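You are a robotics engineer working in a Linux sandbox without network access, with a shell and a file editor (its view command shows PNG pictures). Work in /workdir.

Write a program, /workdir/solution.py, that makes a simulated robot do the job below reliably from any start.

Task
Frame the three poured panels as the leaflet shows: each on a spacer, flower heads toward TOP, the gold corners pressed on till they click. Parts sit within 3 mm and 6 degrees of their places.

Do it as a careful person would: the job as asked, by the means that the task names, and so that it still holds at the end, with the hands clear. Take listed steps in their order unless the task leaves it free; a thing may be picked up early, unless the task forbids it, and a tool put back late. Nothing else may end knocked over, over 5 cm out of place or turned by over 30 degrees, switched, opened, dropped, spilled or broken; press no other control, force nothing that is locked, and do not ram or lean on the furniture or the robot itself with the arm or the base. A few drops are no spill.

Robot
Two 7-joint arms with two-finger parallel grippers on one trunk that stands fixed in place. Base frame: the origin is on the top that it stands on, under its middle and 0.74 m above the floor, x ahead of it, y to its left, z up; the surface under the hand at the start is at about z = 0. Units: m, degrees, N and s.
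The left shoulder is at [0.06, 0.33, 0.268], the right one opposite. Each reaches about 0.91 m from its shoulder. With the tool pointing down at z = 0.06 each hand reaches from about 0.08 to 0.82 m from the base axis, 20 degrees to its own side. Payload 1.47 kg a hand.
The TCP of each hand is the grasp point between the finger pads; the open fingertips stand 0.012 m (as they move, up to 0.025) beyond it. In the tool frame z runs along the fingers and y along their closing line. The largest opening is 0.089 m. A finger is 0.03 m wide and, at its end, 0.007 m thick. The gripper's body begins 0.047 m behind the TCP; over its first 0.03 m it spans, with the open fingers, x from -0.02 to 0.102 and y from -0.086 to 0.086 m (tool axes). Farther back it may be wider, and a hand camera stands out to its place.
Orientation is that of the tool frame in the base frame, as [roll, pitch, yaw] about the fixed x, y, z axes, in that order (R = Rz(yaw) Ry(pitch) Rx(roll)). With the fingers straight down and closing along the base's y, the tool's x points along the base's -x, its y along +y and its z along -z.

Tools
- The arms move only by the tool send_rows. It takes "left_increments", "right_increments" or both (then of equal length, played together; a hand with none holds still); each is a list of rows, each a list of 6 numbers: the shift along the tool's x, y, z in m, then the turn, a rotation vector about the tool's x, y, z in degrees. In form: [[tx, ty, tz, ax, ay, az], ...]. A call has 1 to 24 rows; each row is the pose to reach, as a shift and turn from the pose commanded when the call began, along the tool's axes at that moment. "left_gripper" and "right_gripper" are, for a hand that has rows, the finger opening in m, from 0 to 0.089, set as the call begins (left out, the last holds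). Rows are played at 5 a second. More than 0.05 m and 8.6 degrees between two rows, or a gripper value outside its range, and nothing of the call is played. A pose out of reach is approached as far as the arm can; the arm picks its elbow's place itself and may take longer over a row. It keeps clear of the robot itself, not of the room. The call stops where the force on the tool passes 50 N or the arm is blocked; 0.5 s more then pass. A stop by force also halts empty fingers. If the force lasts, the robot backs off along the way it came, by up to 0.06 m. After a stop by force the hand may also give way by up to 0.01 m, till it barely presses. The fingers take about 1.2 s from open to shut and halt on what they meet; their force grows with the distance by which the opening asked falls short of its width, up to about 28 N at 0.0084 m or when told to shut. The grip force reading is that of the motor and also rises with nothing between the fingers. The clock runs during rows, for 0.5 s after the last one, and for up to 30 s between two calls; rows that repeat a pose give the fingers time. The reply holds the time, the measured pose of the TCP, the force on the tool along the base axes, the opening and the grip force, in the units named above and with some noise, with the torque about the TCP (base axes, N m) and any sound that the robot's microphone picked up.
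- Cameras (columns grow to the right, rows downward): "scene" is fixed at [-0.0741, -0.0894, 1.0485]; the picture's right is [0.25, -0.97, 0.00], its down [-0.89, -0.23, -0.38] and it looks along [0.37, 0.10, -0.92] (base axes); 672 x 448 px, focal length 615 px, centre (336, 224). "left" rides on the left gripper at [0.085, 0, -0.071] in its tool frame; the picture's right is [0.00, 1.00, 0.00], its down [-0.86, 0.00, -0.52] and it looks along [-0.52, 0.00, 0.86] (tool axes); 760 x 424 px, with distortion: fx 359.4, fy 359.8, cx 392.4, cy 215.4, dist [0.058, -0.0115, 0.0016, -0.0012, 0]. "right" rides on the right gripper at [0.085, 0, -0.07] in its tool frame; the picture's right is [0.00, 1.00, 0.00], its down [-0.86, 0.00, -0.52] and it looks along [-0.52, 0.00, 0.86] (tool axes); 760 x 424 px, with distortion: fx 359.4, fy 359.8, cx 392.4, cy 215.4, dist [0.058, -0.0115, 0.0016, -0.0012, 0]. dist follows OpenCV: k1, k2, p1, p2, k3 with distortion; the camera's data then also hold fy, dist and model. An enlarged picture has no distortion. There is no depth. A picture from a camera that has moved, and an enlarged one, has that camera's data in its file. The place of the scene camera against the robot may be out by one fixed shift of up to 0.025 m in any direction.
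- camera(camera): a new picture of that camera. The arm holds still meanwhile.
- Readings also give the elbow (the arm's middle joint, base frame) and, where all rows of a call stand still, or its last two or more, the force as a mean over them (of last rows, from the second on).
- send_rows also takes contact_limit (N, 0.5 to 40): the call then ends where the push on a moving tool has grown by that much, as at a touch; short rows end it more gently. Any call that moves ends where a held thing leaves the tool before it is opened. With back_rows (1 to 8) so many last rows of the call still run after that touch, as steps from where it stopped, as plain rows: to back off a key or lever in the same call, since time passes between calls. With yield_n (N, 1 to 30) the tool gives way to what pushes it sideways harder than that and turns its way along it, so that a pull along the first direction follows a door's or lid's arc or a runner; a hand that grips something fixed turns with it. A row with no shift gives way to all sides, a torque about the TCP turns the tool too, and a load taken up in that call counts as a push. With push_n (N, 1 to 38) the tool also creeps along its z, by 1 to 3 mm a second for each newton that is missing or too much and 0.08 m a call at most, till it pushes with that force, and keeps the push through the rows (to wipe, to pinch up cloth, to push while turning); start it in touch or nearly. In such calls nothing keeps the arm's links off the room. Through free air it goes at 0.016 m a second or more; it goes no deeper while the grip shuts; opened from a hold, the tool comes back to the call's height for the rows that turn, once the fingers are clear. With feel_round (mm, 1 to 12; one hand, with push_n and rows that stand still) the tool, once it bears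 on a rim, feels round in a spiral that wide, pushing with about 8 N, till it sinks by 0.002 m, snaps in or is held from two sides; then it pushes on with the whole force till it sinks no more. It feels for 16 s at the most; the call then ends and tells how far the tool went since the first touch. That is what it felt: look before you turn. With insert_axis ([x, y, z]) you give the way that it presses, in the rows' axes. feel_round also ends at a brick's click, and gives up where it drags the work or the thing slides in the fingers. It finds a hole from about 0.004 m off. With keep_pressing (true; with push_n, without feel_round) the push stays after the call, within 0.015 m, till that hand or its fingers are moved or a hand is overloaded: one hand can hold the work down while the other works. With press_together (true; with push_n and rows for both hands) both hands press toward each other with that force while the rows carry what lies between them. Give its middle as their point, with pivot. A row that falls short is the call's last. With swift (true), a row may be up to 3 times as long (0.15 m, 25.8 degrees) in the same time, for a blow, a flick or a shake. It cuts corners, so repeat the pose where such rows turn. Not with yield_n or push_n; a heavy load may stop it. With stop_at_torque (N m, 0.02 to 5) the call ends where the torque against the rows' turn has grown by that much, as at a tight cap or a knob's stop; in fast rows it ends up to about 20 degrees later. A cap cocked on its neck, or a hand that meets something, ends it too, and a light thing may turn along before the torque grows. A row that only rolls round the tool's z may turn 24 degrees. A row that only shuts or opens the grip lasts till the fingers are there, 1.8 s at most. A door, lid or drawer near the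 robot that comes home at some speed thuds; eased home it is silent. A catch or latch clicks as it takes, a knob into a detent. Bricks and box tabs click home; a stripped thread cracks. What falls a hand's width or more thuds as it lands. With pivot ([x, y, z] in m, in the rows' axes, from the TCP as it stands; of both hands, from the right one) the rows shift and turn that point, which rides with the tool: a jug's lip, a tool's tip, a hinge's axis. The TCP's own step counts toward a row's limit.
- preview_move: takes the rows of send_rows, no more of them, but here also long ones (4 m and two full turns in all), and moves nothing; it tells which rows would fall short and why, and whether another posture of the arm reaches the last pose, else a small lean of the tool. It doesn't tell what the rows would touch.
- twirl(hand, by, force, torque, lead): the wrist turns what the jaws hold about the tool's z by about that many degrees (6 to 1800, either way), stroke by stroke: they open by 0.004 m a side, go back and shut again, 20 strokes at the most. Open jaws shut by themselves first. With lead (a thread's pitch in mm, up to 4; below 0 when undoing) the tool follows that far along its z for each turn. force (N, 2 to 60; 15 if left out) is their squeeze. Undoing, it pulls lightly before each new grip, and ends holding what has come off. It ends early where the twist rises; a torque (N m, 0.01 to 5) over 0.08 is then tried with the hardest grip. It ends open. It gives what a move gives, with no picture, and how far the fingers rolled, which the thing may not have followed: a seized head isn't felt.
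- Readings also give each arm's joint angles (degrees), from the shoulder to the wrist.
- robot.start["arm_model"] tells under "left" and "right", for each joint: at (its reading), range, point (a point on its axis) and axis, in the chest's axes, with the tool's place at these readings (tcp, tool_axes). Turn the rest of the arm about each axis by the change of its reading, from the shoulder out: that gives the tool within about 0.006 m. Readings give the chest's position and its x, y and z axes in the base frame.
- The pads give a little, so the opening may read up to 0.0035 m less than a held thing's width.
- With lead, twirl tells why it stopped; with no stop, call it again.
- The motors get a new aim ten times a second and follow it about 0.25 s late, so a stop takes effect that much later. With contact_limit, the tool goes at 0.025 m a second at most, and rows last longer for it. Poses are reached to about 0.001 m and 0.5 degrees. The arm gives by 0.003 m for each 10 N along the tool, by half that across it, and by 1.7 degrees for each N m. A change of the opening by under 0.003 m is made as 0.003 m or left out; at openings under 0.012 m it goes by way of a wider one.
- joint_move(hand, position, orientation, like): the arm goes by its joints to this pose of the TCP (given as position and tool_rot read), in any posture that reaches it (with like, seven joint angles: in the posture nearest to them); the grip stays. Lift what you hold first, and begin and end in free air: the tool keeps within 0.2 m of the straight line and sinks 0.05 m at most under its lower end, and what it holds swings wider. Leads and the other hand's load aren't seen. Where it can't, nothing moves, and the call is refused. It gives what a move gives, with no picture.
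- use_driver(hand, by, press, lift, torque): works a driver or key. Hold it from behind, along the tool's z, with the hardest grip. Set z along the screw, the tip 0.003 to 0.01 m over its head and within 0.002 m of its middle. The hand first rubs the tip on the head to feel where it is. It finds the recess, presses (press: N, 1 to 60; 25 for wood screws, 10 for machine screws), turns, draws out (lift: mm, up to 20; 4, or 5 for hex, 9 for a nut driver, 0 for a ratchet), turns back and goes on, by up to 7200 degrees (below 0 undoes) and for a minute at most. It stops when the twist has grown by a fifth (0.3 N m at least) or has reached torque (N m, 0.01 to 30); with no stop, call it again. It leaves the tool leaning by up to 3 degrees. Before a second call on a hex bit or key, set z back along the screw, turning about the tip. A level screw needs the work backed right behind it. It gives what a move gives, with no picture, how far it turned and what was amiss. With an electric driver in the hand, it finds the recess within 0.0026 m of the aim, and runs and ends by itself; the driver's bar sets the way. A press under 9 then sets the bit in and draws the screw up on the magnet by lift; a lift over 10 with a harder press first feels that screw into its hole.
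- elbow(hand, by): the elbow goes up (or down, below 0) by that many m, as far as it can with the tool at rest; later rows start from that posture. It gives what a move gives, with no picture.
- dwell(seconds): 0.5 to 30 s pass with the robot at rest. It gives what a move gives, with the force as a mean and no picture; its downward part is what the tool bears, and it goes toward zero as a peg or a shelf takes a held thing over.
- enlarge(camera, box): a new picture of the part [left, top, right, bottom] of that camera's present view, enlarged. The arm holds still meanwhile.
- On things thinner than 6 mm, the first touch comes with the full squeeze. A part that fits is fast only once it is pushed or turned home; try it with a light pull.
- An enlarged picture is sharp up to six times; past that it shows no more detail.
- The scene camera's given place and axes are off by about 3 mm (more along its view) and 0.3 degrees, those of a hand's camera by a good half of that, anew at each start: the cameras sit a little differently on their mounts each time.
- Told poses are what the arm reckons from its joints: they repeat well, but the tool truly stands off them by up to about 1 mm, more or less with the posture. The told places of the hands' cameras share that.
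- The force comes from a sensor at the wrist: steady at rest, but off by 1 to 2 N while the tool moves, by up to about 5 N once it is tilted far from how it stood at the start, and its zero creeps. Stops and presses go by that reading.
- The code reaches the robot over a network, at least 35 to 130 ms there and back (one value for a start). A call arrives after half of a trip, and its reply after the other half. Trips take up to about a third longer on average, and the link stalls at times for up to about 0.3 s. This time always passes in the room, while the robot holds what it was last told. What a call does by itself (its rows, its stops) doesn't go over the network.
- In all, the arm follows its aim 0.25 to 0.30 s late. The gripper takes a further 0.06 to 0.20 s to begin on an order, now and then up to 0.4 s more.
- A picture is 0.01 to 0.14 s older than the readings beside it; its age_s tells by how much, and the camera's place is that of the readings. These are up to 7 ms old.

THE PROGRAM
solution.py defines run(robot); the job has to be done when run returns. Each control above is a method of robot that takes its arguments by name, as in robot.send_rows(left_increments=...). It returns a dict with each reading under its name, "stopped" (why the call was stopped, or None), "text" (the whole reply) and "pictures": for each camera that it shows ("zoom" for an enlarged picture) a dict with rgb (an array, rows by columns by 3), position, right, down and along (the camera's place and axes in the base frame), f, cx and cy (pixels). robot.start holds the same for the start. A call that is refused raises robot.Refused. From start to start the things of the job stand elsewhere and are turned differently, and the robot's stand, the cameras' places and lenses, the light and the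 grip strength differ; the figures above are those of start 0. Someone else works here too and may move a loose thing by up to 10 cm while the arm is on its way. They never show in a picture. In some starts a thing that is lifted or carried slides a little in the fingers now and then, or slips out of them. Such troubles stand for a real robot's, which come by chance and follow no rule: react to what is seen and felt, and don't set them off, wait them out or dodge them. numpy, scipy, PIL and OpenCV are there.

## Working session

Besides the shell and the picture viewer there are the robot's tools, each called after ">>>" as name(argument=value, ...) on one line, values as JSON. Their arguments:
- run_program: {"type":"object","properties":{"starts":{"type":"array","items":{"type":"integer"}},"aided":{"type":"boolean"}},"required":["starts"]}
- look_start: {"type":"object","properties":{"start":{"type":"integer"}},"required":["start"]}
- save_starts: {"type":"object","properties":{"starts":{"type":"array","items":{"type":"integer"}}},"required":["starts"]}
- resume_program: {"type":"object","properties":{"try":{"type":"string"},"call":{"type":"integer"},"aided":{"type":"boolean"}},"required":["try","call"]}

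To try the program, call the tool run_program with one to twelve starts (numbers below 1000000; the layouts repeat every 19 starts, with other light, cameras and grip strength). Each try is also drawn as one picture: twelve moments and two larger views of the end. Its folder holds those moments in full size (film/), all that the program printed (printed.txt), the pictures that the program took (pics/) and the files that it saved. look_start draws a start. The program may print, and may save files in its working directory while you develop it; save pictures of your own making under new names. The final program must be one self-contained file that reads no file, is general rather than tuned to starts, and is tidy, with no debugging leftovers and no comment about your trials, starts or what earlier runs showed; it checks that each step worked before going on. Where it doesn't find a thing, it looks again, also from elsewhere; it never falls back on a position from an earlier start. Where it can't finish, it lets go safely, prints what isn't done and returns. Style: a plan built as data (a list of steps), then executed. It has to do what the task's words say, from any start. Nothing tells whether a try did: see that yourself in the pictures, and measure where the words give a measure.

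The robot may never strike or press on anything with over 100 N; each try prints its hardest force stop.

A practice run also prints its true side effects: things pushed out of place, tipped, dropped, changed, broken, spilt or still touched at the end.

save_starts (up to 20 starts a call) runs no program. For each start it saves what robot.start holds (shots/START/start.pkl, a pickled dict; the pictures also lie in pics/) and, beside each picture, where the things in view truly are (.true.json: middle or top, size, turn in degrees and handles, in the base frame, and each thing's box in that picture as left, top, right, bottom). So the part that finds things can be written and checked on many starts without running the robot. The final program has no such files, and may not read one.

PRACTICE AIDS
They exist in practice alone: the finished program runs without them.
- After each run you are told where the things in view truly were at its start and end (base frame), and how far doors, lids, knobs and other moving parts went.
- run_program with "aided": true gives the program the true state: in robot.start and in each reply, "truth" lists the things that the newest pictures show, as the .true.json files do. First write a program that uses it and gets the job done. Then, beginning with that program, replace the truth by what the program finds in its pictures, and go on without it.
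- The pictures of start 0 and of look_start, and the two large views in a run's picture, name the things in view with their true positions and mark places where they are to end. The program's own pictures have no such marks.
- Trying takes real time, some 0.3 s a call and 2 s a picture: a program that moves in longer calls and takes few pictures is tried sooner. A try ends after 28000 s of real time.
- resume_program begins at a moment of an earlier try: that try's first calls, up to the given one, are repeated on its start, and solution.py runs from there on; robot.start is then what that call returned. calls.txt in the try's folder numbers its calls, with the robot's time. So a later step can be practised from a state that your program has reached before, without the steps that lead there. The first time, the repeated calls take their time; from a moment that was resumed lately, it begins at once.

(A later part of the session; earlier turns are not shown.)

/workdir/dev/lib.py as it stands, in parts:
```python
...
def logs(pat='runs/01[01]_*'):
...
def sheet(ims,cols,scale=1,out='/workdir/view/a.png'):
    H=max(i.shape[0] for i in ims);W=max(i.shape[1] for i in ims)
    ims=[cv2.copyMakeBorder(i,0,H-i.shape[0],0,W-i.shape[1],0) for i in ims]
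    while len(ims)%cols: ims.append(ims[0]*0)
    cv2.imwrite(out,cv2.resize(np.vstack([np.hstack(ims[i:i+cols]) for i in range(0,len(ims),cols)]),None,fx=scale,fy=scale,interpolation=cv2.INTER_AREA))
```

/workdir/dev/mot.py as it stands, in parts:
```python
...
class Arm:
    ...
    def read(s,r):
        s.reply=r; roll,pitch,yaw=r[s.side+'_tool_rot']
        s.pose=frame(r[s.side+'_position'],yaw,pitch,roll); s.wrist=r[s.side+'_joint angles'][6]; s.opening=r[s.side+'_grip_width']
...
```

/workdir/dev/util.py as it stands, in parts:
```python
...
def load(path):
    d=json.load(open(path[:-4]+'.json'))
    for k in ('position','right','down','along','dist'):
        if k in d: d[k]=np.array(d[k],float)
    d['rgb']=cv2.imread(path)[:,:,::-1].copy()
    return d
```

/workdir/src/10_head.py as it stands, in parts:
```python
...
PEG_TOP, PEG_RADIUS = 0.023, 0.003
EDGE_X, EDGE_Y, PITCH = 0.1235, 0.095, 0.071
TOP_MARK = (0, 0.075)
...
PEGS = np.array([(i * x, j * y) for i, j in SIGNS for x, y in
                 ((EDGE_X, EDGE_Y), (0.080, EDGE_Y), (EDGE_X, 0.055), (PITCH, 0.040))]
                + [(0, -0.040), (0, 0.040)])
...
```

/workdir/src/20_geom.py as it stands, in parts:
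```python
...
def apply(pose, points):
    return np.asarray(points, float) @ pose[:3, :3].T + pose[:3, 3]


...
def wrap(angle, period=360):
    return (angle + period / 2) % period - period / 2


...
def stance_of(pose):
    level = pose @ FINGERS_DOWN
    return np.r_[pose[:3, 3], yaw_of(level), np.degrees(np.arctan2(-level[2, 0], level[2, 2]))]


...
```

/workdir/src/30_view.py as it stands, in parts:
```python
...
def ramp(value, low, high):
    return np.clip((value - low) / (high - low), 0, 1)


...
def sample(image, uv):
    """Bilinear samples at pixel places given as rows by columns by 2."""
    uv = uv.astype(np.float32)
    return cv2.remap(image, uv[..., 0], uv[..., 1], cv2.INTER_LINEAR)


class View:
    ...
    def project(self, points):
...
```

```bash
cd /workdir; cat src/30_view.py; cat dev/lib.py; cat dev/t2.py; cat dev/mot.py
```

```text
# ----------------------------------------------------------------- pictures

def ramp(value, low, high):
    return np.clip((value - low) / (high - low), 0, 1)


def table_colour(rgb):
    """The colour of the bright, nearly grey pixels."""
    pixels = rgb[::4, ::4].reshape(-1, 3).astype(float)
    light = pixels.mean(1)
    grey = pixels.min(1) > 0.72 * pixels.max(1)
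    chosen = pixels[grey & (light >= np.percentile(light[grey], 70))]
    return np.median(chosen, 0)


def sample(image, uv):
    """Bilinear samples at pixel places given as rows by columns by 2."""
    uv = uv.astype(np.float32)
    return cv2.remap(image, uv[..., 0], uv[..., 1], cv2.INTER_LINEAR)


class View:
    """One hand camera picture with its colour maps and what hides parts of it."""

    def __init__(self, picture, told_mount, mount_fix, white, opening):
        self.told = camera_pose(picture)
        self.tool = self.told @ inv(told_mount)
        self.correct(mount_fix)
        self.focal = np.array([picture["f"], picture.get("fy", picture["f"])])
        self.centre = np.array([picture["cx"], picture["cy"]])
        self.distortion = np.array(picture.get("dist", np.zeros(5)), float)
        self.rgb = (picture["rgb"] / (255 * white / white.mean())).astype(np.float32)
        self.tints = self.colour_maps(table_colour(picture["rgb"]).mean() / 255)
        self.free = np.ones(self.rgb.shape[:2], np.float32)
        self.free = self.without([apply(self.tool, box(*s)) for s in finger_spans(opening)], 9)

    def correct(self, mount_fix):
        self.camera = self.told @ mount_fix
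        self.eye = self.camera[:3, 3]

    def colour_maps(self, level):
        smooth = cv2.GaussianBlur(self.rgb, (0, 0), 0.8)
        hue, saturation, value = cv2.split(cv2.cvtColor(smooth, cv2.COLOR_RGB2HSV))

        def band(low, high, soft):
            return ramp(hue, low - soft, low + soft) * ramp(hue, high + soft, high - soft)

        vivid = ramp(saturation, 0.22, 0.36)
        warm = band(12, 80, 6) * ramp(saturation, 0.08, 0.20)
        gold = warm * ramp(hue, 36.5, 40) * ramp(saturation + (hue - 42) * 0.014, 0.42, 0.54)
        bulk = cv2.morphologyEx(gold, cv2.MORPH_OPEN, np.ones((3, 3), np.uint8))
        dark = ramp(value / level, 0.62, 0.48) * ramp(saturation, 0.35, 0.22)
        return {"warm": warm, "gold": bulk, "wood": warm * (1 - 0.6 * bulk), "dark": dark,
                "teal": band(165, 204, 4) * vivid, "blue": band(209, 243, 4) * vivid,
                "purple": band(247, 300, 4) * vivid, "light": value / np.float32(level),
                "white": ramp(value / level, 0.55, 0.8) * ramp(saturation, 0.13, 0.08)}

    def project(self, points):
        local = (points - self.eye) @ self.camera[:3, :3]
        flat = local[..., :2] / np.maximum(local[..., 2:], 0.01)
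        x, y = flat[..., 0], flat[..., 1]
        k1, k2, p1, p2, k3 = self.distortion
        r2 = np.minimum(x * x + y * y, 2.5)
        gain = 1 + r2 * (k1 + r2 * (k2 + r2 * k3))
        bent = np.stack([x * gain + 2 * p1 * x * y + p2 * (r2 + 2 * x * x),
                         y * gain + 2 * p2 * x * y + p1 * (r2 + 2 * y * y)], -1)
        return self.centre + self.focal * bent

    def silhouette(self, solid):
        """The indices of a convex solid's corners along its outline."""
        local = (solid - self.eye) @ self.camera[:3, :3]
        flat = local[:, :2] / np.maximum(local[:, 2:], 0.01)
        return cv2.convexHull((flat * 1000).astype(np.float32), returnPoints=False).ravel()

    def without(self, solids, margin):
        """The mask of free pixels, less those that the solids cover."""
        covered = np.zeros(self.free.shape, np.uint8)
        for solid in solids:
            ring = solid[self.silhouette(solid)]
            border = np.linspace(ring, np.roll(ring, -1, 0), 8, endpoint=False, axis=1)
            pixels = self.project(border.reshape(-1, 3)).clip(-5000, 5000)
            cv2.fillPoly(covered, [pixels.round().astype(np.int32)], 1)
        return self.free * (1 - cv2.dilate(covered, np.ones((margin, margin), np.uint8)))

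    def mean(self, tint, points):
        """The mean of a colour map over those of the points that are in sight."""
        uv = self.project(points)[None]
        seen = sample(self.free, uv)
        return float((sample(self.tints[tint], uv) * seen).sum() / max(seen.sum(), 1))

    def sees(self, points):
        """The share of the points that are in sight."""
        return float(sample(self.free, self.project(points)[None]).mean())


def camera_pose(picture):
    pose = np.eye(4)
    axes = np.column_stack([picture["right"], picture["down"], picture["along"]])
    pose[:3, :3] = Rotation.from_matrix(axes).as_matrix()
    pose[:3, 3] = picture["position"]
    return pose


@dataclass
class Edges:
    """Points on a model's outline, and where the picture shows them."""
    points: np.ndarray
    normals: np.ndarray
    pixels: np.ndarray
    weights: np.ndarray

    def errors(self, view, pose):
        return ((view.project(apply(pose, self.points)) - self.pixels) * self.normals).sum(1)


def outline(view, solid, pose, spacing):
    """Points along a convex solid's outline, with their outward normals in the picture."""
    ring = solid[view.silhouette(apply(pose, solid))]
    ends = np.roll(ring, -1, 0)
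    lengths = norm(view.project(apply(pose, ends)) - view.project(apply(pose, ring)), axis=1)
    reach = np.r_[0, np.cumsum(np.minimum(lengths, 1500))]
    along = np.arange(spacing / 2, reach[-1], spacing)
    edge = np.searchsorted(reach, along, "right") - 1
    share = (along - reach[edge]) / (reach[edge + 1] - reach[edge])
    points = ring[edge] + (ends - ring)[edge] * share[:, None]
    here = view.project(apply(pose, points))
    tangents = view.project(apply(pose, points + (ends - ring)[edge] * 1e-3)) - here
    tangents /= norm(tangents, axis=1, keepdims=True) + 1e-12
    return points, tangents[:, ::-1] * (1, -1)


def find_edges(view, shapes, pose, reach, free):
    """Looks across each outline for where its colour ends.

    A shape is (convex solid, colour map, weight). The colour maps lead from afar;
    within a reach of 3 pixels the sharpest change of colour settles the place.
    """
    found = []
    offsets = np.arange(-reach - 4, reach + 4.1, 0.5)
    middle = offsets[8:-8]
    for solid, tint, weight in shapes:
        points, normals = outline(view, solid, pose, 4)
        if not len(points):
            continue
        here = view.project(apply(pose, points))
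        lines = here[:, None] + normals[:, None] * offsets[:, None]
        aside = normals[:, None, ::-1] * (1, -1)
        inside = cv2.blur(sample(view.tints[tint], lines), (7, 1))
        clear = cv2.erode(sample(free, lines), np.ones((1, 15), np.uint8))[:, 8:-8] > 0.99
        drop = (inside[:, 3:-13] - inside[:, 13:-3]) * clear
        score = drop
        if reach <= 3:
            colour = sum(sample(view.rgb, lines + k * aside) for k in (-1, 0, 1))
            score = norm(colour[:, 7:-9] - colour[:, 9:-7], axis=2) * (drop > 0.2)
        score = score * np.exp(-0.3 * (middle / reach) ** 2 * (reach > 3))
        rows, best = np.arange(len(points)), score.argmax(1).clip(1, len(middle) - 2)
        before, peak, after = (score[rows, best + k] for k in (-1, 0, 1))
        shift = 0.25 * (before - after) / np.minimum(before - 2 * peak + after, -1e-6)
        seen = clear[:, len(middle) // 2]
        good = (drop[rows, best] > 0.25) & (peak >= np.maximum(before, after))
        place = here + normals * (middle[best] + shift.clip(-0.25, 0.25))[:, None]
        found.append([a[seen] for a in (points, normals, place, weight * good)])
    return Edges(*(np.concatenate(column) for column in zip(*found)))


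@dataclass
class Fit:
    pose: np.ndarray
    edges: Edges
    count: int    # outline points that lie on an edge in the picture
    share: float  # their share of those in sight


def fit(view, shapes, pose, slack, reaches=(24, 14, 8, 5, 3, 3), hidden=()):
    """Lays a model's outline on the picture.

    slack tells how far it may well be off along and about its own axes.
    """
    free = view.without(hidden, 5) if len(hidden) else view.free
    slack = np.array(slack, float)
    loose = np.diag(slack)[:, slack > 0]
    guess = np.zeros(loose.shape[1])
    for reach in reaches:
        edges = find_edges(view, shapes, pose @ nudge(loose @ guess), reach, free)
        for _ in range(4):
            errors = edges.errors(view, pose @ nudge(loose @ guess))
            slopes = np.column_stack([
                (edges.errors(view, pose @ nudge(loose @ (guess + 0.01 * unit))) - errors) / 0.01
                for unit in np.eye(len(guess))])
            weights = 0.5 * edges.weights / (1 + (errors / (0.25 * reach)) ** 2)
            weighted = slopes.T * weights
            guess -= np.linalg.solve(weighted @ slopes + np.eye(len(guess)),
                                     weighted @ errors + guess)
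    pose = pose @ nudge(loose @ guess)
    count = int(((np.abs(edges.errors(view, pose)) < 1.5) & (edges.weights > 0)).sum())
    return Fit(pose, edges, count, count / max(len(edges.weights), 1))


import glob,pickle,sys,time
for f in sorted(glob.glob('/workdir/src/*.py')): exec(compile(open(f).read(),f,'exec'))
np.set_printoptions(precision=2,suppress=True,linewidth=170)
def logs(pat='runs/01[01]_*'):
    for d in sorted(glob.glob('/workdir/'+pat)):
        L=pickle.load(open(d+'/log.pkl','rb'))
        for h in('left','right'):
            E=[e for e in L if e['hand']==h]
            W=np.median([table_colour(e['pic']['rgb']) for e in E if e['tag']=='survey'],0)
            M=inv(E[-1]['pose'])@camera_pose(E[-1]['pic'])
            for e in E: e['view']=View(e['pic'],M,np.eye(4),W,e['opening'])
        T={}
        for e in L:
            for t in e['truth']:
                if 'size' in t: T[(t['name'],round(t['centre'][0],2),round(t['centre'][1],2))]=t
        yield d.split('_')[-1],L,list(T.values())
def draw(view,fits,scale=1,mask=True):
    im=(np.clip(view.rgb,0,1)*255).astype(np.uint8)[:,:,::-1].copy()
    if mask:
        c,_=cv2.findContours((view.free<.5).astype(np.uint8),cv2.RETR_LIST,cv2.CHAIN_APPROX_NONE); cv2.drawContours(im,c,-1,(255,255,0),1)
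    im=cv2.resize(im,None,fx=scale,fy=scale,interpolation=cv2.INTER_CUBIC)
    for f in fits:
        e=f.edges; er=e.errors(view,f.pose)
        for p,w,r in zip(view.project(apply(f.pose,e.points)),e.weights,er):
            cv2.circle(im,tuple(((p+.5)*scale-.5).round().astype(int)),1 if scale>1 else 0,(0,255,0) if w>0 and abs(r)<1.5 else (0,0,255),-1)
    return im
def sheet(ims,cols,scale=1,out='/workdir/view/a.png'):
    H=max(i.shape[0] for i in ims);W=max(i.shape[1] for i in ims)
    ims=[cv2.copyMakeBorder(i,0,H-i.shape[0],0,W-i.shape[1],0) for i in ims]
    while len(ims)%cols: ims.append(ims[0]*0)
    cv2.imwrite(out,cv2.resize(np.vstack([np.hstack(ims[i:i+cols]) for i in range(0,len(ims),cols)]),None,fx=scale,fy=scale,interpolation=cv2.INTER_AREA))
exec(open('dev/lib.py').read())
ims=[];data=[]
shapes=[(block(BOARD_SIZE),'dark',0.25)]+[(peg(*p),'warm',1) for p in PEGS]
for s,L,T in logs():
    b=[t for t in T if 'board' in t['name']][0]; B=frame([*b['centre'][:2],0],b['yaw'])
    for h in('left','right'):
        V=[e['view'] for e in L if e['hand']==h and e['tag']=='board']
        if not V: continue
        t0=time.time()
        F=[fit(v,shapes,B,[.005,.005,.003,.3,.3,2],(10,6,3,3)) for v in V]
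        def res(x):
            o=[]
            for v,f in zip(V,F):
                v.correct(nudge(x[:6])); o.append(f.edges.errors(v,B@nudge(np.r_[x[6:8],0,0,0,x[8]]))*np.sqrt(f.edges.weights))
            return np.concatenate(o+[x[:3]/.002,x[3:6]/.2])
        r=least_squares(res,np.zeros(9),loss='soft_l1',f_scale=.7,x_scale=[.001]*3+[.1]*3+[.001,.001,.1])
        res(r.x); B2=B@nudge(np.r_[r.x[6:8],0,0,0,r.x[8]])
        F=[fit(v,shapes,B2,[.005,.005,0,0,0,2],(3,3)) for v in V]
        print(s,h,r.x*([1000]*3+[1]*3+[1000,1000,1]),[round(f.share,2) for f in F],np.array([twist_of(inv(B2)@f.pose)[[0,1,5]]*[1000,1000,1] for f in F]).ravel(),round(time.time()-t0,1))
        for v,f in zip(V,F): data.append((v,f))
        if len(ims)<2: ims.append(draw(V[1],[F[1]],2))
# geometry refinement
def res(x):
    o=[]
    for v,f in data:
        e=f.edges; P=e.points.copy(); ispeg=e.weights>.5
        near=np.argmin(norm(P[:,None,:2]-PEGS,axis=2),1); c=np.abs(PEGS[near]); sg=np.sign(PEGS[near])
        ispeg=norm(P[:,:2]-PEGS[near],axis=1)<.0035
        dx=np.select([c[:,0]>.1,c[:,0]>.075,c[:,0]>.05],[x[0],x[1],x[2]],0); dy=np.select([c[:,1]>.09,c[:,1]>.05],[x[3],x[4]],x[5])
        P[ispeg,:2]+=(np.c_[dx,dy]*sg)[ispeg]*1e-3
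        P[~ispeg,:2]*=1+x[6:8]*1e-3/(np.array(BOARD_SIZE[:2])/2)
        er=Edges(P,e.normals,e.pixels,e.weights).errors(v,f.pose)+np.where(ispeg,x[8],x[9])
        o.append(er*np.sqrt(e.weights))
    return np.concatenate(o)
r=least_squares(res,np.zeros(10),loss='soft_l1',f_scale=.5,diff_step=None,x_scale=1); print(r.x, np.median(np.abs(r.fun[r.fun!=0])))
sheet(ims[:1],1)
import numpy as np, cv2, pickle, time
from scipy.spatial.transform import Rotation
np.set_printoptions(precision=4, suppress=True, linewidth=160)
DOWN=np.diag([-1.,1,-1])
def frame(position=(0,0,0), yaw=0., pitch=0., roll=0.):
    m=np.eye(4); m[:3,:3]=Rotation.from_euler('xyz',[roll,pitch,yaw],degrees=True).as_matrix(); m[:3,3]=position; return m
FLIP=np.diag([-1.,1,-1,1])
def tool(q): return frame(q[:3],q[3],q[4])@FLIP
def wrap(a,period=360): return (a+period/2)%period-period/2
class Arm:
    def __init__(s,robot,side):
        s.robot,s.side=robot,side; s.sign=1 if side=='left' else -1
        s.shoulder=np.array([0.06,0.33*s.sign]); s.read(robot.start); s.aim=s.pose.copy()
    def read(s,r):
        s.reply=r; roll,pitch,yaw=r[s.side+'_tool_rot']
        s.pose=frame(r[s.side+'_position'],yaw,pitch,roll); s.wrist=r[s.side+'_joint angles'][6]; s.opening=r[s.side+'_grip_width']
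    def bearing(s,p): return np.degrees(np.arctan2(p[1]-s.shoulder[1],p[0]-s.shoulder[0]))
    def here(s):
        m=s.aim@FLIP; yaw=np.degrees(np.arctan2(-m[0,1],m[1,1])); lean=np.degrees(np.arctan2(-m[2,0],m[2,2]))
        guess=s.bearing(m[:3,3])+180+s.sign*s.wrist
        return np.r_[m[:3,3],guess+wrap(yaw-guess),lean]
    def unwound(s,q):
        q=np.array(q,float); mid=s.bearing(q)+180; q[3]=mid+wrap(q[3]-mid); return q
    def rows(s,qs):
        inv=np.linalg.inv(s.aim); out=[]; last=np.zeros(3)
        for q in qs:
            m=inv@tool(q); v=Rotation.from_matrix(m[:3,:3]).as_rotvec(degrees=True)
            w=v*(1-360/max(np.linalg.norm(v),1e-9))
            last=v if np.linalg.norm(v-last)<=np.linalg.norm(w-last) else w
            out.append(np.r_[m[:3,3],last].tolist())
        return out
    def route(s,a,b):
        if abs(a[3]-b[3])<20: return [b]
        c,d=a.copy(),b.copy(); c[0]=np.clip(c[0],.28,.37); d[0]=np.clip(d[0],.28,.37); return [c,d,b]
    def dense(s,qs,step,turn):
        out=[];a=s.here()
        for b in qs:
            d=b-a; n=int(np.ceil(max(np.linalg.norm(d[:3])/step,np.hypot(d[3],d[4])/turn)-1e-3))
            out+=[a+d*k/n for k in range(1,n+1)]; a=b
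        return out or [a]
    def reaches(s,qs):
        t=s.robot.preview_move(**{s.side+'_increments':s.rows(s.dense(qs,.2,30))})['text']
        if 'short' in t: print(s.side,qs[-1],t)
        return 'short' not in t
    def move(s,qs,grip=None,step=.045,**kw):
        qs=s.dense(qs,step,8)
        for k in range(0,len(qs),24):
            a={s.side+'_increments':s.rows(qs[k:k+24])}
            if grip is not None: a[s.side+'_gripper']=grip
            s.read(s.robot.send_rows(**a,**kw)); s.aim=tool(qs[k:k+24][-1])
            e=np.linalg.inv(s.aim)@s.pose
            if s.reply['stopped'] or np.linalg.norm(e[:3,3])>.004 or np.abs(e[:3,:3]-np.eye(3)).max()>.035:
                print('OFF',s.side,e[:3,3],s.reply['text'].split('\n')[-1]); s.aim=s.pose.copy(); return False
        return True
    def travel(s,q,**kw):
        qs=s.route(s.here(),s.unwound(q))
        return s.reaches(qs) and s.move(qs,**kw)
```

```bash
cd /workdir; cat solution.py | tail -60; ls shots | head -30; python3 - <<'E'
import json
t=json.load(open('/workdir/shots/0/pics/'+[f for f in __import__('os').listdir('/workdir/shots/0/pics') if 'scene.true' in f][0]))
print(json.dumps(t)[:6000])
E
nproc; free -g
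```

```text
            d=b-a; n=int(np.ceil(max(np.linalg.norm(d[:3])/step,np.hypot(d[3],d[4])/turn)-1e-3))
            out+=[a+d*k/n for k in range(1,n+1)]; a=b
        return out or [a]
    def reaches(s,qs):
        t=s.robot.preview_move(**{s.side+'_increments':s.rows(s.dense(qs,.2,30))})['text']
        if 'short' in t: print(s.side,qs[-1],t)
        return 'short' not in t
    def move(s,qs,grip=None,step=.045,**kw):
        qs=s.dense(qs,step,8)
        for k in range(0,len(qs),24):
            a={s.side+'_increments':s.rows(qs[k:k+24])}
            if grip is not None: a[s.side+'_gripper']=grip
            s.read(s.robot.send_rows(**a,**kw)); s.aim=tool(qs[k:k+24][-1])
            e=np.linalg.inv(s.aim)@s.pose
            if s.reply['stopped'] or np.linalg.norm(e[:3,3])>.004 or np.abs(e[:3,:3]-np.eye(3)).max()>.035:
                print('OFF',s.side,e[:3,3],s.reply['text'].split('\n')[-1]); s.aim=s.pose.copy(); return False
        return True
    def travel(s,q,**kw):
        qs=s.route(s.here(),s.unwound(q))
        return s.reaches(qs) and s.move(qs,**kw)
LOG=[]
def shot(robot,A,tag):
    r=robot.camera(camera=A.side); p=r['pictures'][A.side]
    LOG.append(dict(tag=tag,hand=A.side,pic=p,pose=A.pose,opening=A.opening,truth=r.get('truth')))
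    return r
def run(robot):
    L=Arm(robot,'left'); R=Arm(robot,'right')
    T={}
    def note(r):
        for t in r.get('truth') or []: T[(t['name'],round(t['centre'][0],2),round(t['centre'][1],2))]=t
    def park(A): A.travel([0.28,0.58*A.sign,0.22,90*A.sign,0],grip=0.089)
    for A in (L,R):
        q=A.here(); q[0]=min(q[0],0.3); q[2]=0.22; A.move([q])
    park(L)
    def survey(A,ys):
        for y in ys:
            if A.travel([0.3,y+0.055*A.sign,0.26,90*A.sign,20]): note(shot(robot,A,'survey'))
    survey(R,(-0.65,-0.47,-0.29,-0.11))
    b=[t for t in T.values() if 'board' in t['name']][0]['centre']
    def calib(A):
        for rel,lean in ((60,20),(180,20),(300,20)):
            psi=A.bearing(b)+rel
            c=frame([b[0],b[1],0],psi)@[0.015,0,0.19,1]
            if A.travel([min(c[0],.38),c[1],c[2],psi,lean]): shot(robot,A,'board')
    def hover(A,t,dz=0.095):
        yaw=t['yaw']+(90 if t['size'][1]>t['size'][0]+.005 else 0)
        psi=wrap(yaw,180)
        if abs(wrap(psi-A.bearing(t['centre'])))<10 and t['centre'][0]<0.42: psi+=180
        off=0.04 if 'long' in t['name'] else 0.025 if 'corner' in t['name'] else 0
        c=frame(t['centre'][:2]+[dz],psi)@[-off,0,0,1]
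        if A.travel([*c[:3],psi,0],grip=min(t['size'][:2])+0.02): shot(robot,A,'hover '+t['name'])
    calib(R)
    for key in ('spacer','purple'):
        t=[t for t in T.values() if key in t['name']]
        if t: hover(R,t[0])
    park(R)
    survey(L,(0.43,0.25,0.07))
    if b[1]>-0.15: calib(L)
    for t in [t for t in T.values() if 'long' in t['name']][:1]+[t for t in T.values() if 'corner' in t['name']][:4]: hover(L,t)
    pickle.dump(LOG,open('log.pkl','wb'))
0
1
10
11
12
13
14
15
16
17
18
2
3
4
5
6
7
8
9
{"time_s": 0.0, "things": [{"name": "backing board", "centre": [0.256, 0.023, 0.012], "size": [0.274, 0.216, 0.023], "yaw": -22.0, "tilt": 0, "foot_top_z": [0.0, 0.023], "box": [225, 173, 416, 362]}, {"name": "spacer block", "centre": [0.234, -0.212, 0.011], "size": [0.034, 0.112, 0.014], "yaw": -90.0, "tilt": 0, "foot_top_z": [0.004, 0.018], "box": [435, 273, 468, 341]}, {"name": "blue canvas panel", "centre": [0.388, -0.382, 0.012], "size": [0.055, 0.14, 0.016], "yaw": -90.0, "tilt": 0, "foot_top_z": [0.004, 0.02], "box": [540, 209, 583, 290]}, {"name": "spacer block", "centre": [0.234, -0.297, 0.011], "size": [0.034, 0.112, 0.014], "yaw": -90.0, "tilt": 0, "foot_top_z": [0.004, 0.018], "box": [485, 285, 517, 354]}, {"name": "teal canvas panel", "centre": [0.387, -0.212, 0.012], "size": [0.055, 0.14, 0.016], "yaw": -90.0, "tilt": 0, "foot_top_z": [0.004, 0.02], "box": [444, 187, 490, 267]}, {"name": "spacer block", "centre": [0.235, -0.382, 0.011], "size": [0.034, 0.112, 0.014], "yaw": -90.0, "tilt": 0, "foot_top_z": [0.004, 0.018], "box": [536, 297, 566, 364]}, {"name": "purple canvas panel", "centre": [0.387, -0.297, 0.012], "size": [0.055, 0.14, 0.016], "yaw": -90.0, "tilt": 0, "foot_top_z": [0.004, 0.02], "box": [492, 198, 536, 279]}, {"name": "long moulding",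 "centre": [0.312, 0.425, 0.016], "size": [0.222, 0.018, 0.024], "yaw": -180.0, "tilt": 0, "foot_top_z": [0.004, 0.028], "box": [90, 127, 149, 238]}, {"name": "long moulding", "centre": [0.312, 0.377, 0.016], "size": [0.222, 0.018, 0.024], "yaw": -180.0, "tilt": 0, "foot_top_z": [0.004, 0.028], "box": [116, 132, 172, 245]}, {"name": "short moulding", "centre": [0.312, 0.329, 0.016], "size": [0.165, 0.018, 0.024], "yaw": -180.0, "tilt": 0, "foot_top_z": [0.004, 0.028], "box": [147, 151, 191, 237]}, {"name": "short moulding", "centre": [0.312, 0.281, 0.016], "size": [0.165, 0.018, 0.024], "yaw": -180.0, "tilt": 0, "foot_top_z": [0.004, 0.028], "box": [173, 157, 215, 243]}, {"name": "corner block", "centre": [0.336, 0.208, 0.016], "size": [0.024, 0.024, 0.034], "yaw": 166.0, "tilt": 90, "foot_top_z": [0.004, 0.028], "box": [226, 184, 247, 209]}, {"name": "corner block", "centre": [0.293, 0.219, 0.016], "size": [0.024, 0.024, 0.034], "yaw": -93.0, "tilt": 90, "foot_top_z": [0.004, 0.028], "box": [211, 205, 235, 227]}, {"name": "corner block", "centre": [0.466, 0.23, 0.012], "size": [0.024, 0.024, 0.034], "yaw": -179.0, "tilt": 90, "foot_top_z": [0.0, 0.024], "box": [238, 124, 256, 145]}, {"name": "corner block", "centre": [0.424, 0.211, 0.016], "size": [0.024, 0.024, 0.034], "yaw": 162.0, "tilt": 90, "foot_top_z": [0.004, 0.028], "box": [239, 143, 260, 167]}, {"name": "moulding tray", "centre": [0.312, 0.325, 0.006], "size": [0.27, 0.27, 0.011], "yaw": -90.0, "tilt": 0, "foot_top_z": [0.0, 0.011], "box": [77, 119, 263, 280]}]}
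2
               total        used        free      shared  buff/cache   available
Mem:               3           0           3           0           0           3
Swap:              0           0           0
```

View /workdir/start0/pics/000_scene.png

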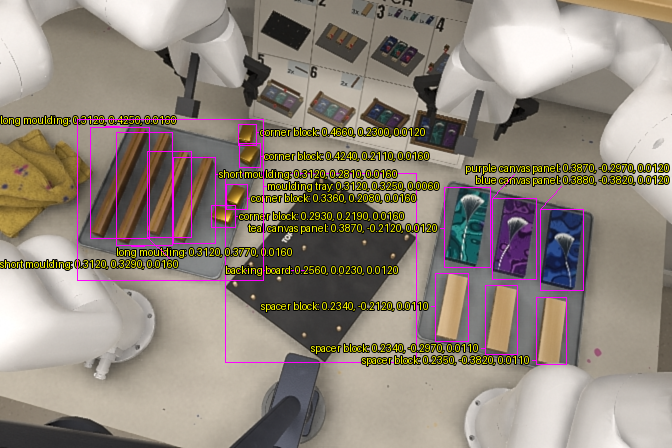

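```bash
cd /workdir; sed -i 's/EDGE_X, EDGE_Y, PITCH = 0.1235, 0.095, 0.071/EDGE_X, EDGE_Y, PITCH = 0.124, 0.0955, 0.071/; s/(0.080, EDGE_Y), (EDGE_X, 0.055)/(0.0803, EDGE_Y), (EDGE_X, 0.0552)/' src/10_head.py; python3 - <<'E'
import json,glob
for s in range(19):
    T={}
    for f in glob.glob(f'/workdir/shots/{s}/pics/*.true.json'):
        for t in json.load(open(f))['things']:
            if 'size' in t: T[(t['name'],round(t['centre'][0],2),round(t['centre'][1],2))]=t
    T=list(T.values())
    b=[t for t in T if 'board' in t['name']][0]
    f=lambda t:'(%d,%d,%d%s)'%(t['centre'][0]*1000,t['centre'][1]*1000,t['yaw'],'' if 'corner' not in t['name'] else (' U' if t['tilt']<45 else ' D' if t['tilt']>135 else '')+(' t' if t['foot_top_z'][0]<.002 else ''))
    print(s,'B',f(b),'C',*[f(t) for t in T if 'corner' in t['name']],'M',*[f(t) for t in T if 'moulding' in t['name'] and 'tray' not in t['name']][:4:3],'P',*[f(t) for t in T if 'panel' in t['name'] and 'tray' not in t['name']][:1])
E
```

```text
0 B (256,23,-22) C (336,208,166) (293,219,-93) (466,230,-179 t) (424,211,162) M (312,425,-180) (312,281,-180) P (388,-382,-90)
1 B (288,33,175) C (478,269,-42 t) (282,228,-90 U) (235,220,-16) (393,242,68) M (312,425,-180) (312,281,-180) P (387,-381,-90)
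2 B (298,65,-99) C (201,274,159) (281,292,-156) (466,302,-103 t) (460,244,87 t) M (312,475,180) (312,331,-180) P (359,-329,-91)
3 B (332,-2,-9) C (220,193,-170) (305,200,115) (347,201,-91 U) (407,199,-91 U) M (322,398,179) (319,254,179) P (387,-384,-93)
4 B (293,18,83) C (282,228,-90 U) (485,319,108 t) (422,274,-3) M (312,425,-180) (312,281,-180) P (387,-381,-90)
5 B (305,-16,-170) C (429,234,-81) (247,178,-125) (387,168,155) (483,241,-139 t) M (312,375,-180) (312,231,-180) P (372,-425,-91)
6 B (332,-8,13) C (236,224,-94 U) (296,220,-94 U) (408,207,-130) (484,297,18 t) M (339,415,176) (330,271,176) P (385,-380,-90)
7 B (299,32,-90) C (471,217,166 t) (342,228,-90 U) M (312,425,-180) (312,281,-180) P (375,-382,-88)
8 B (232,13,-85) C (203,232,42) (392,210,-89) (423,254,25) (486,278,111 t) M (312,425,180) (312,281,180) P (383,-394,-93)
9 B (307,67,-88) C (197,263,-80) (203,311,17) (465,311,90 t) (423,287,88) M (312,475,-180) (312,331,180) P (385,-330,-90)
10 B (304,-76,-83) C (209,107,175) (477,171,44 t) (486,100,-100 t) (425,235,15) M (312,325,-180) (312,181,-180) P (343,-487,-92)
11 B (303,27,-89) C (199,251,110) (413,232,178) (373,232,22) (469,255,89 t) M (312,425,-180) (312,281,-180) P (375,-386,-97)
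12 B (206,-94,-86) C (481,242,-12 t) (332,142,-25) (242,117,75) (402,128,-90 U) M (312,325,-180) (312,181,-180) P (376,-492,-90)
13 B (263,8,90) C (222,228,-90 U) (282,228,-90 U) (322,234,82) (402,228,-90 U) M (312,425,-180) (312,281,-180) P (385,-380,-90)
14 B (269,23,-79) C (370,215,-15) (471,196,-61 t) (425,300,-121) (487,310,178 t) M (312,425,-180) (312,281,-180) P (396,-382,-88)
15 B (323,-26,-1) C (485,311,-143 t) (423,304,86) (304,221,-131) (351,213,-25) M (312,425,-180) (312,281,-180) P (382,-390,-93)
16 B (257,-68,-171) C (380,135,-94) (420,200,160) (481,168,-28 t) (287,123,165) M (312,325,-180) (312,181,-180) P (378,-483,-88)
17 B (308,-272,-92) C (370,-90,-7) (464,-85,-40 t) (480,-8,174 t) M (312,125,180) (312,-19,180) P (334,-690,-99)
18 B (299,-271,9) C (202,-41,74) (286,-72,-93 U) (434,15,80) (389,-79,-179) M (327,123,177) (319,-21,177) P (317,-688,-103)
```

```bash
cd /workdir; cat > src/40_find.py <<'E'
# ------------------------------------------------------------ finding things

CELL = 0.002
GRID = np.stack(np.meshgrid(np.arange(0.05, 0.62, CELL), np.arange(-0.90, 0.72, CELL),
                            indexing="ij"), -1)


def overhead(views, tints, heights):
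    """Where things of these colours stand, as a map over GRID, and where that is known.

    A cell counts only as far as the colour shows above it at every height,
    which takes the perspective out.
    """
    total, weights = np.zeros((2, *GRID.shape[:2]), np.float32)
    for view in views:
        colour = np.max([view.tints[tint] for tint in tints], 0)
        places = [view.project(np.dstack([GRID, np.full(total.shape, z)])) for z in heights]
        steepness = 1 / (1 + ((GRID - view.eye[:2]) ** 2).sum(2) / view.eye[2] ** 2)
        weight = steepness ** 6 * np.min([sample(view.free, uv) for uv in places], 0)
        total += weight * np.min([sample(colour, uv) for uv in places], 0)
        weights += weight
    return total / (weights + 1e-9), weights > 1e-4


def cover(points):
    """The cells of GRID within the points' hull."""
    cells = (np.asarray(points)[:, :2] - GRID[0, 0]) / CELL
    hull = cv2.convexHull((cells[:, ::-1] * 16).astype(np.int32))
    return cv2.fillConvexPoly(np.zeros(GRID.shape[:2], np.uint8), hull, 1, shift=4) > 0


def stencil(size, yaw, rim=0.005):
    """A kernel that scores a rectangle's inside against a rim on each of its sides."""
    reach = int((np.hypot(*size[:2]) / 2 + 2 * rim) / CELL)
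    x, y = np.mgrid[-reach:reach + 1, -reach:reach + 1] * CELL
    cos, sin = np.cos(np.radians(yaw)), np.sin(np.radians(yaw))
    along, across = x * cos + y * sin, y * cos - x * sin

    def patch(middle, half):
        area = (ramp(half[0] - np.abs(along - middle[0]), -CELL / 2, CELL / 2)
                * ramp(half[1] - np.abs(across - middle[1]), -CELL / 2, CELL / 2))
        return area / area.sum()

    a, b, out = size[0] / 2, size[1] / 2, CELL + rim / 2
    rims = sum(patch((s * (a + out), 0), (rim / 2, b)) + patch((0, s * (b + out)), (a, rim / 2))
               for s in (-1, 1))
    return (patch((0, 0), (a, b)) - rims / 4).astype(np.float32)


def rectangles(ground, size, least):
    """Places where a rectangle of this size lies on the map, as (score, x, y, yaw)."""
    if ground.max() < least:
        return []
    left, top, width, height = cv2.boundingRect((ground >= least).astype(np.uint8))
    window = np.s_[max(top - 8, 0):top + height + 8, max(left - 8, 0):left + width + 8]
    yaws = np.arange(0, 180, 3 if size[0] > 0.1 else 7.5)
    scores = np.array([cv2.filter2D(ground[window], -1, stencil(size, yaw),
                                    borderType=cv2.BORDER_CONSTANT) for yaw in yaws])
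    best = scores.max(0)
    peaks = np.argwhere((best >= least) & (best == cv2.dilate(best, np.ones((7, 7)))))
    return [(best[i, j], *GRID[window][i, j], yaws[scores[:, i, j].argmax()]) for i, j in peaks]
E
cat > dev/t3.py <<'E'
exec(open('dev/lib.py').read())
ims=[]
for s,L,T in logs('runs/011_start[09]'):
    V=[e['view'] for e in L if e['tag']=='survey']
    t0=time.time()
    g,k=overhead(V,['gold'],(.006,.022)); w,_=overhead(V,['wood'],(.005,.020)); c,_=overhead(V,['blue','teal','purple'],(.005,.016)); d,_=overhead(V,['dark'],(.010,))
    print(time.time()-t0)
    im=np.dstack([c+.3*d+.15*k,g+.3*d+.15*k,w+.3*d+.15*k]).clip(0,1)[::-1,::-1]*255
    ims.append(im.astype(np.uint8))
sheet(ims,1,1.5)
E
rm -f view/a.png; python3 dev/t3.py
```

```text
0.7663660049438477
0.6532814502716064
```

View /workdir/view/a.png

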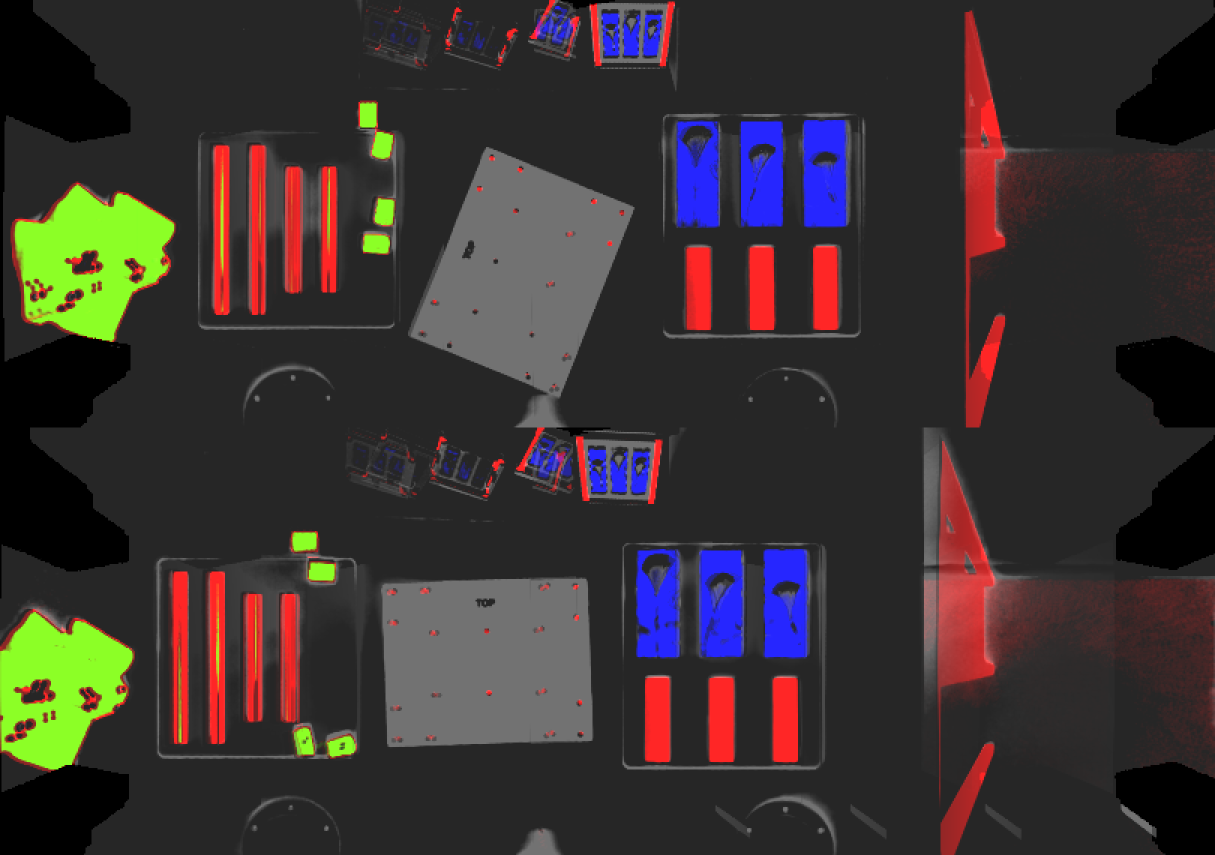

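```bash
cd /workdir; cat > dev/t3.py <<'E'
exec(open('dev/lib.py').read())
ims=[]
for s,L,T in logs('runs/01[01]_*'):
    V=[e['view'] for e in L if e['tag']=='survey']
    t0=time.time(); out=[]
    for name,size,tints,hs in [('board',BOARD_SIZE,['dark'],(.011,))]+[(k.name,k.size if k is not CORNER else (.029,.024),[k.tint],(.005,min(k.size[2],.024)-.002)) for k in (SPACER,*PANELS,CORNER,LONG,SHORT)]:
        g,_=overhead(V,tints,hs)
        if 'panel' in name: g=cv2.morphologyEx(g,cv2.MORPH_CLOSE,np.ones((13,13),np.uint8))
        C=sorted(rectangles(g,size,.35),reverse=True)
        TT=[t for t in T if all(w in t['name'] for w in name.split()) and 'tray' not in t['name']]
        good=[];bad=[];err=[]
        for c in C:
            d=[norm(np.array(c[1:3])-t['centre'][:2]) for t in TT]
            near=[t for t in T if 'tray' not in t['name'] and 'board' not in t['name'] and 'shirt' not in t['name'].lower() and norm(np.array(c[1:3])-t['centre'][:2])<max(t['size'])/2]
            if d and min(d)<.012: good.append(c[0]); err.append(min(d))
            elif not near: bad.append(c)
        out.append('%s %d/%d %.2f e%.0f'%(name[:3],len(good),len(TT),min(good+[9]),1000*max(err+[0]))+(' X%.2f(%.2f,%.2f)'%bad[0][:3] if bad else ''))
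    print(s,' | '.join(out),round(time.time()-t0,1))
E
python3 dev/t3.py
```

```text
start12 boa 1/1 0.86 e0 X0.64(0.21,-0.11) | spa 3/3 0.90 e2 | blu 1/1 0.86 e2 | tea 1/1 0.87 e3 | pur 1/1 0.87 e3 | cor 4/4 0.62 e4 X0.52(0.21,0.57) | lon 2/2 0.80 e2 | sho 2/2 0.77 e2 4.0
start17 boa 1/1 0.90 e4 X0.60(0.31,-0.24) | spa 3/3 0.94 e3 | blu 1/1 0.92 e4 | tea 1/1 0.90 e4 | pur 1/1 0.94 e4 | cor 4/4 0.74 e6 X0.49(0.18,0.28) | lon 2/2 0.79 e2 | sho 2/2 0.62 e4 4.1
start0 boa 1/1 0.92 e2 X0.58(0.28,-0.01) | spa 3/3 0.90 e2 X0.38(0.11,-0.58) | blu 1/1 0.94 e2 | tea 1/1 0.88 e1 | pur 1/1 0.97 e1 | cor 4/4 0.88 e4 X0.52(0.31,0.69) | lon 2/2 0.75 e3 X0.45(0.49,-0.59) | sho 2/2 0.69 e1 X0.59(0.13,-0.60) 4.1
start14 boa 1/1 0.85 e1 X0.58(0.25,-0.01) | spa 3/3 0.70 e2 X0.40(0.11,-0.59) | blu 1/1 0.94 e2 | tea 1/1 0.87 e2 | pur 1/1 0.96 e1 | cor 4/4 0.76 e4 X0.51(0.31,0.69) | lon 2/2 0.84 e4 X0.47(0.50,-0.59) | sho 2/2 0.74 e4 X0.59(0.13,-0.60) 3.7
start18 boa 1/1 0.86 e1 X0.60(0.33,-0.27) | spa 3/3 0.83 e3 | blu 1/1 0.83 e1 | tea 2/1 0.64 e10 | pur 1/1 0.80 e4 | cor 4/4 0.82 e4 X0.49(0.18,0.28) | lon 2/2 0.80 e2 | sho 2/2 0.51 e3 3.9
start2 boa 1/1 0.90 e1 X0.69(0.30,0.08) | spa 3/3 0.87 e3 | blu 1/1 0.93 e1 | tea 1/1 0.94 e3 | pur 1/1 0.96 e2 | cor 4/4 0.84 e5 X0.52(0.25,0.57) | lon 2/2 0.70 e1 X0.37(0.26,-0.24) | sho 2/2 0.60 e1 X0.47(0.12,-0.57) 3.6
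start22 boa 1/1 0.97 e0 X0.68(0.33,-0.02) | spa 3/3 0.93 e2 X0.38(0.11,-0.58) | blu 1/1 0.90 e4 | tea 1/1 0.85 e4 | pur 1/1 0.96 e3 | cor 4/4 0.73 e4 X0.51(0.31,0.69) | lon 2/2 0.77 e1 X0.44(0.50,-0.59) | sho 2/2 0.76 e2 X0.57(0.13,-0.60) 3.5
start25 boa 1/1 0.96 e2 X0.58(0.30,0.00) | spa 3/3 0.88 e3 X0.39(0.11,-0.58) | blu 1/1 0.89 e1 | tea 1/1 0.83 e3 | pur 1/1 0.93 e1 | cor 4/4 0.72 e3 X0.51(0.31,0.69) | lon 2/2 0.77 e2 X0.45(0.50,-0.59) | sho 2/2 0.75 e1 X0.59(0.12,-0.59) 3.4
start5 boa 1/1 0.94 e1 X0.58(0.34,-0.04) | spa 3/3 0.88 e1 X0.36(0.14,-0.62) | blu 1/1 0.92 e2 | tea 1/1 0.87 e1 | pur 1/1 0.93 e0 | cor 4/4 0.83 e3 X0.52(0.20,0.62) | lon 2/2 0.78 e2 X0.45(0.39,-0.63) | sho 2/2 0.85 e2 X0.56(0.12,-0.62) 3.7
start9 boa 1/1 0.90 e3 X0.59(0.28,0.04) | spa 3/3 0.88 e4 | blu 1/1 0.87 e2 | tea 1/1 0.85 e2 | pur 1/1 0.88 e3 | cor 4/4 0.69 e4 X0.51(0.25,0.57) | lon 2/2 0.73 e3 X0.39(0.18,-0.16) | sho 2/2 0.63 e3 X0.45(0.12,-0.57) 3.5
```

```bash
cd /workdir; cat > dev/t4.py <<'E'
exec(open('dev/lib.py').read())
ims=[]
for s,L,T in logs('runs/011_*'):
    for e in L:
        if e['tag']=='hover corner block':
            v=e['view']; c=min([t for t in T if 'corner' in t['name']],key=lambda t:norm(np.array(t['centre'][:2])-apply(v.tool,[.025,0,0])[:2]))
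            u=v.project(np.array([c['centre']]))[0].astype(int)
            im=cv2.resize(e['pic']['rgb'][max(u[1]-50,0):u[1]+50,u[0]-50:u[0]+50,::-1],None,fx=1.6,fy=1.6,interpolation=cv2.INTER_CUBIC)
            cv2.putText(im,'%s %d %d'%(s[5:],c['tilt'],wrap(c['yaw']-stance_of(v.tool)[3])),(2,12),0,.45,(0,0,255),1)
            ims.append(im)
sheet(ims,8)
E
rm -f view/a.png; python3 dev/t4.py
```

```text
(no output)
```

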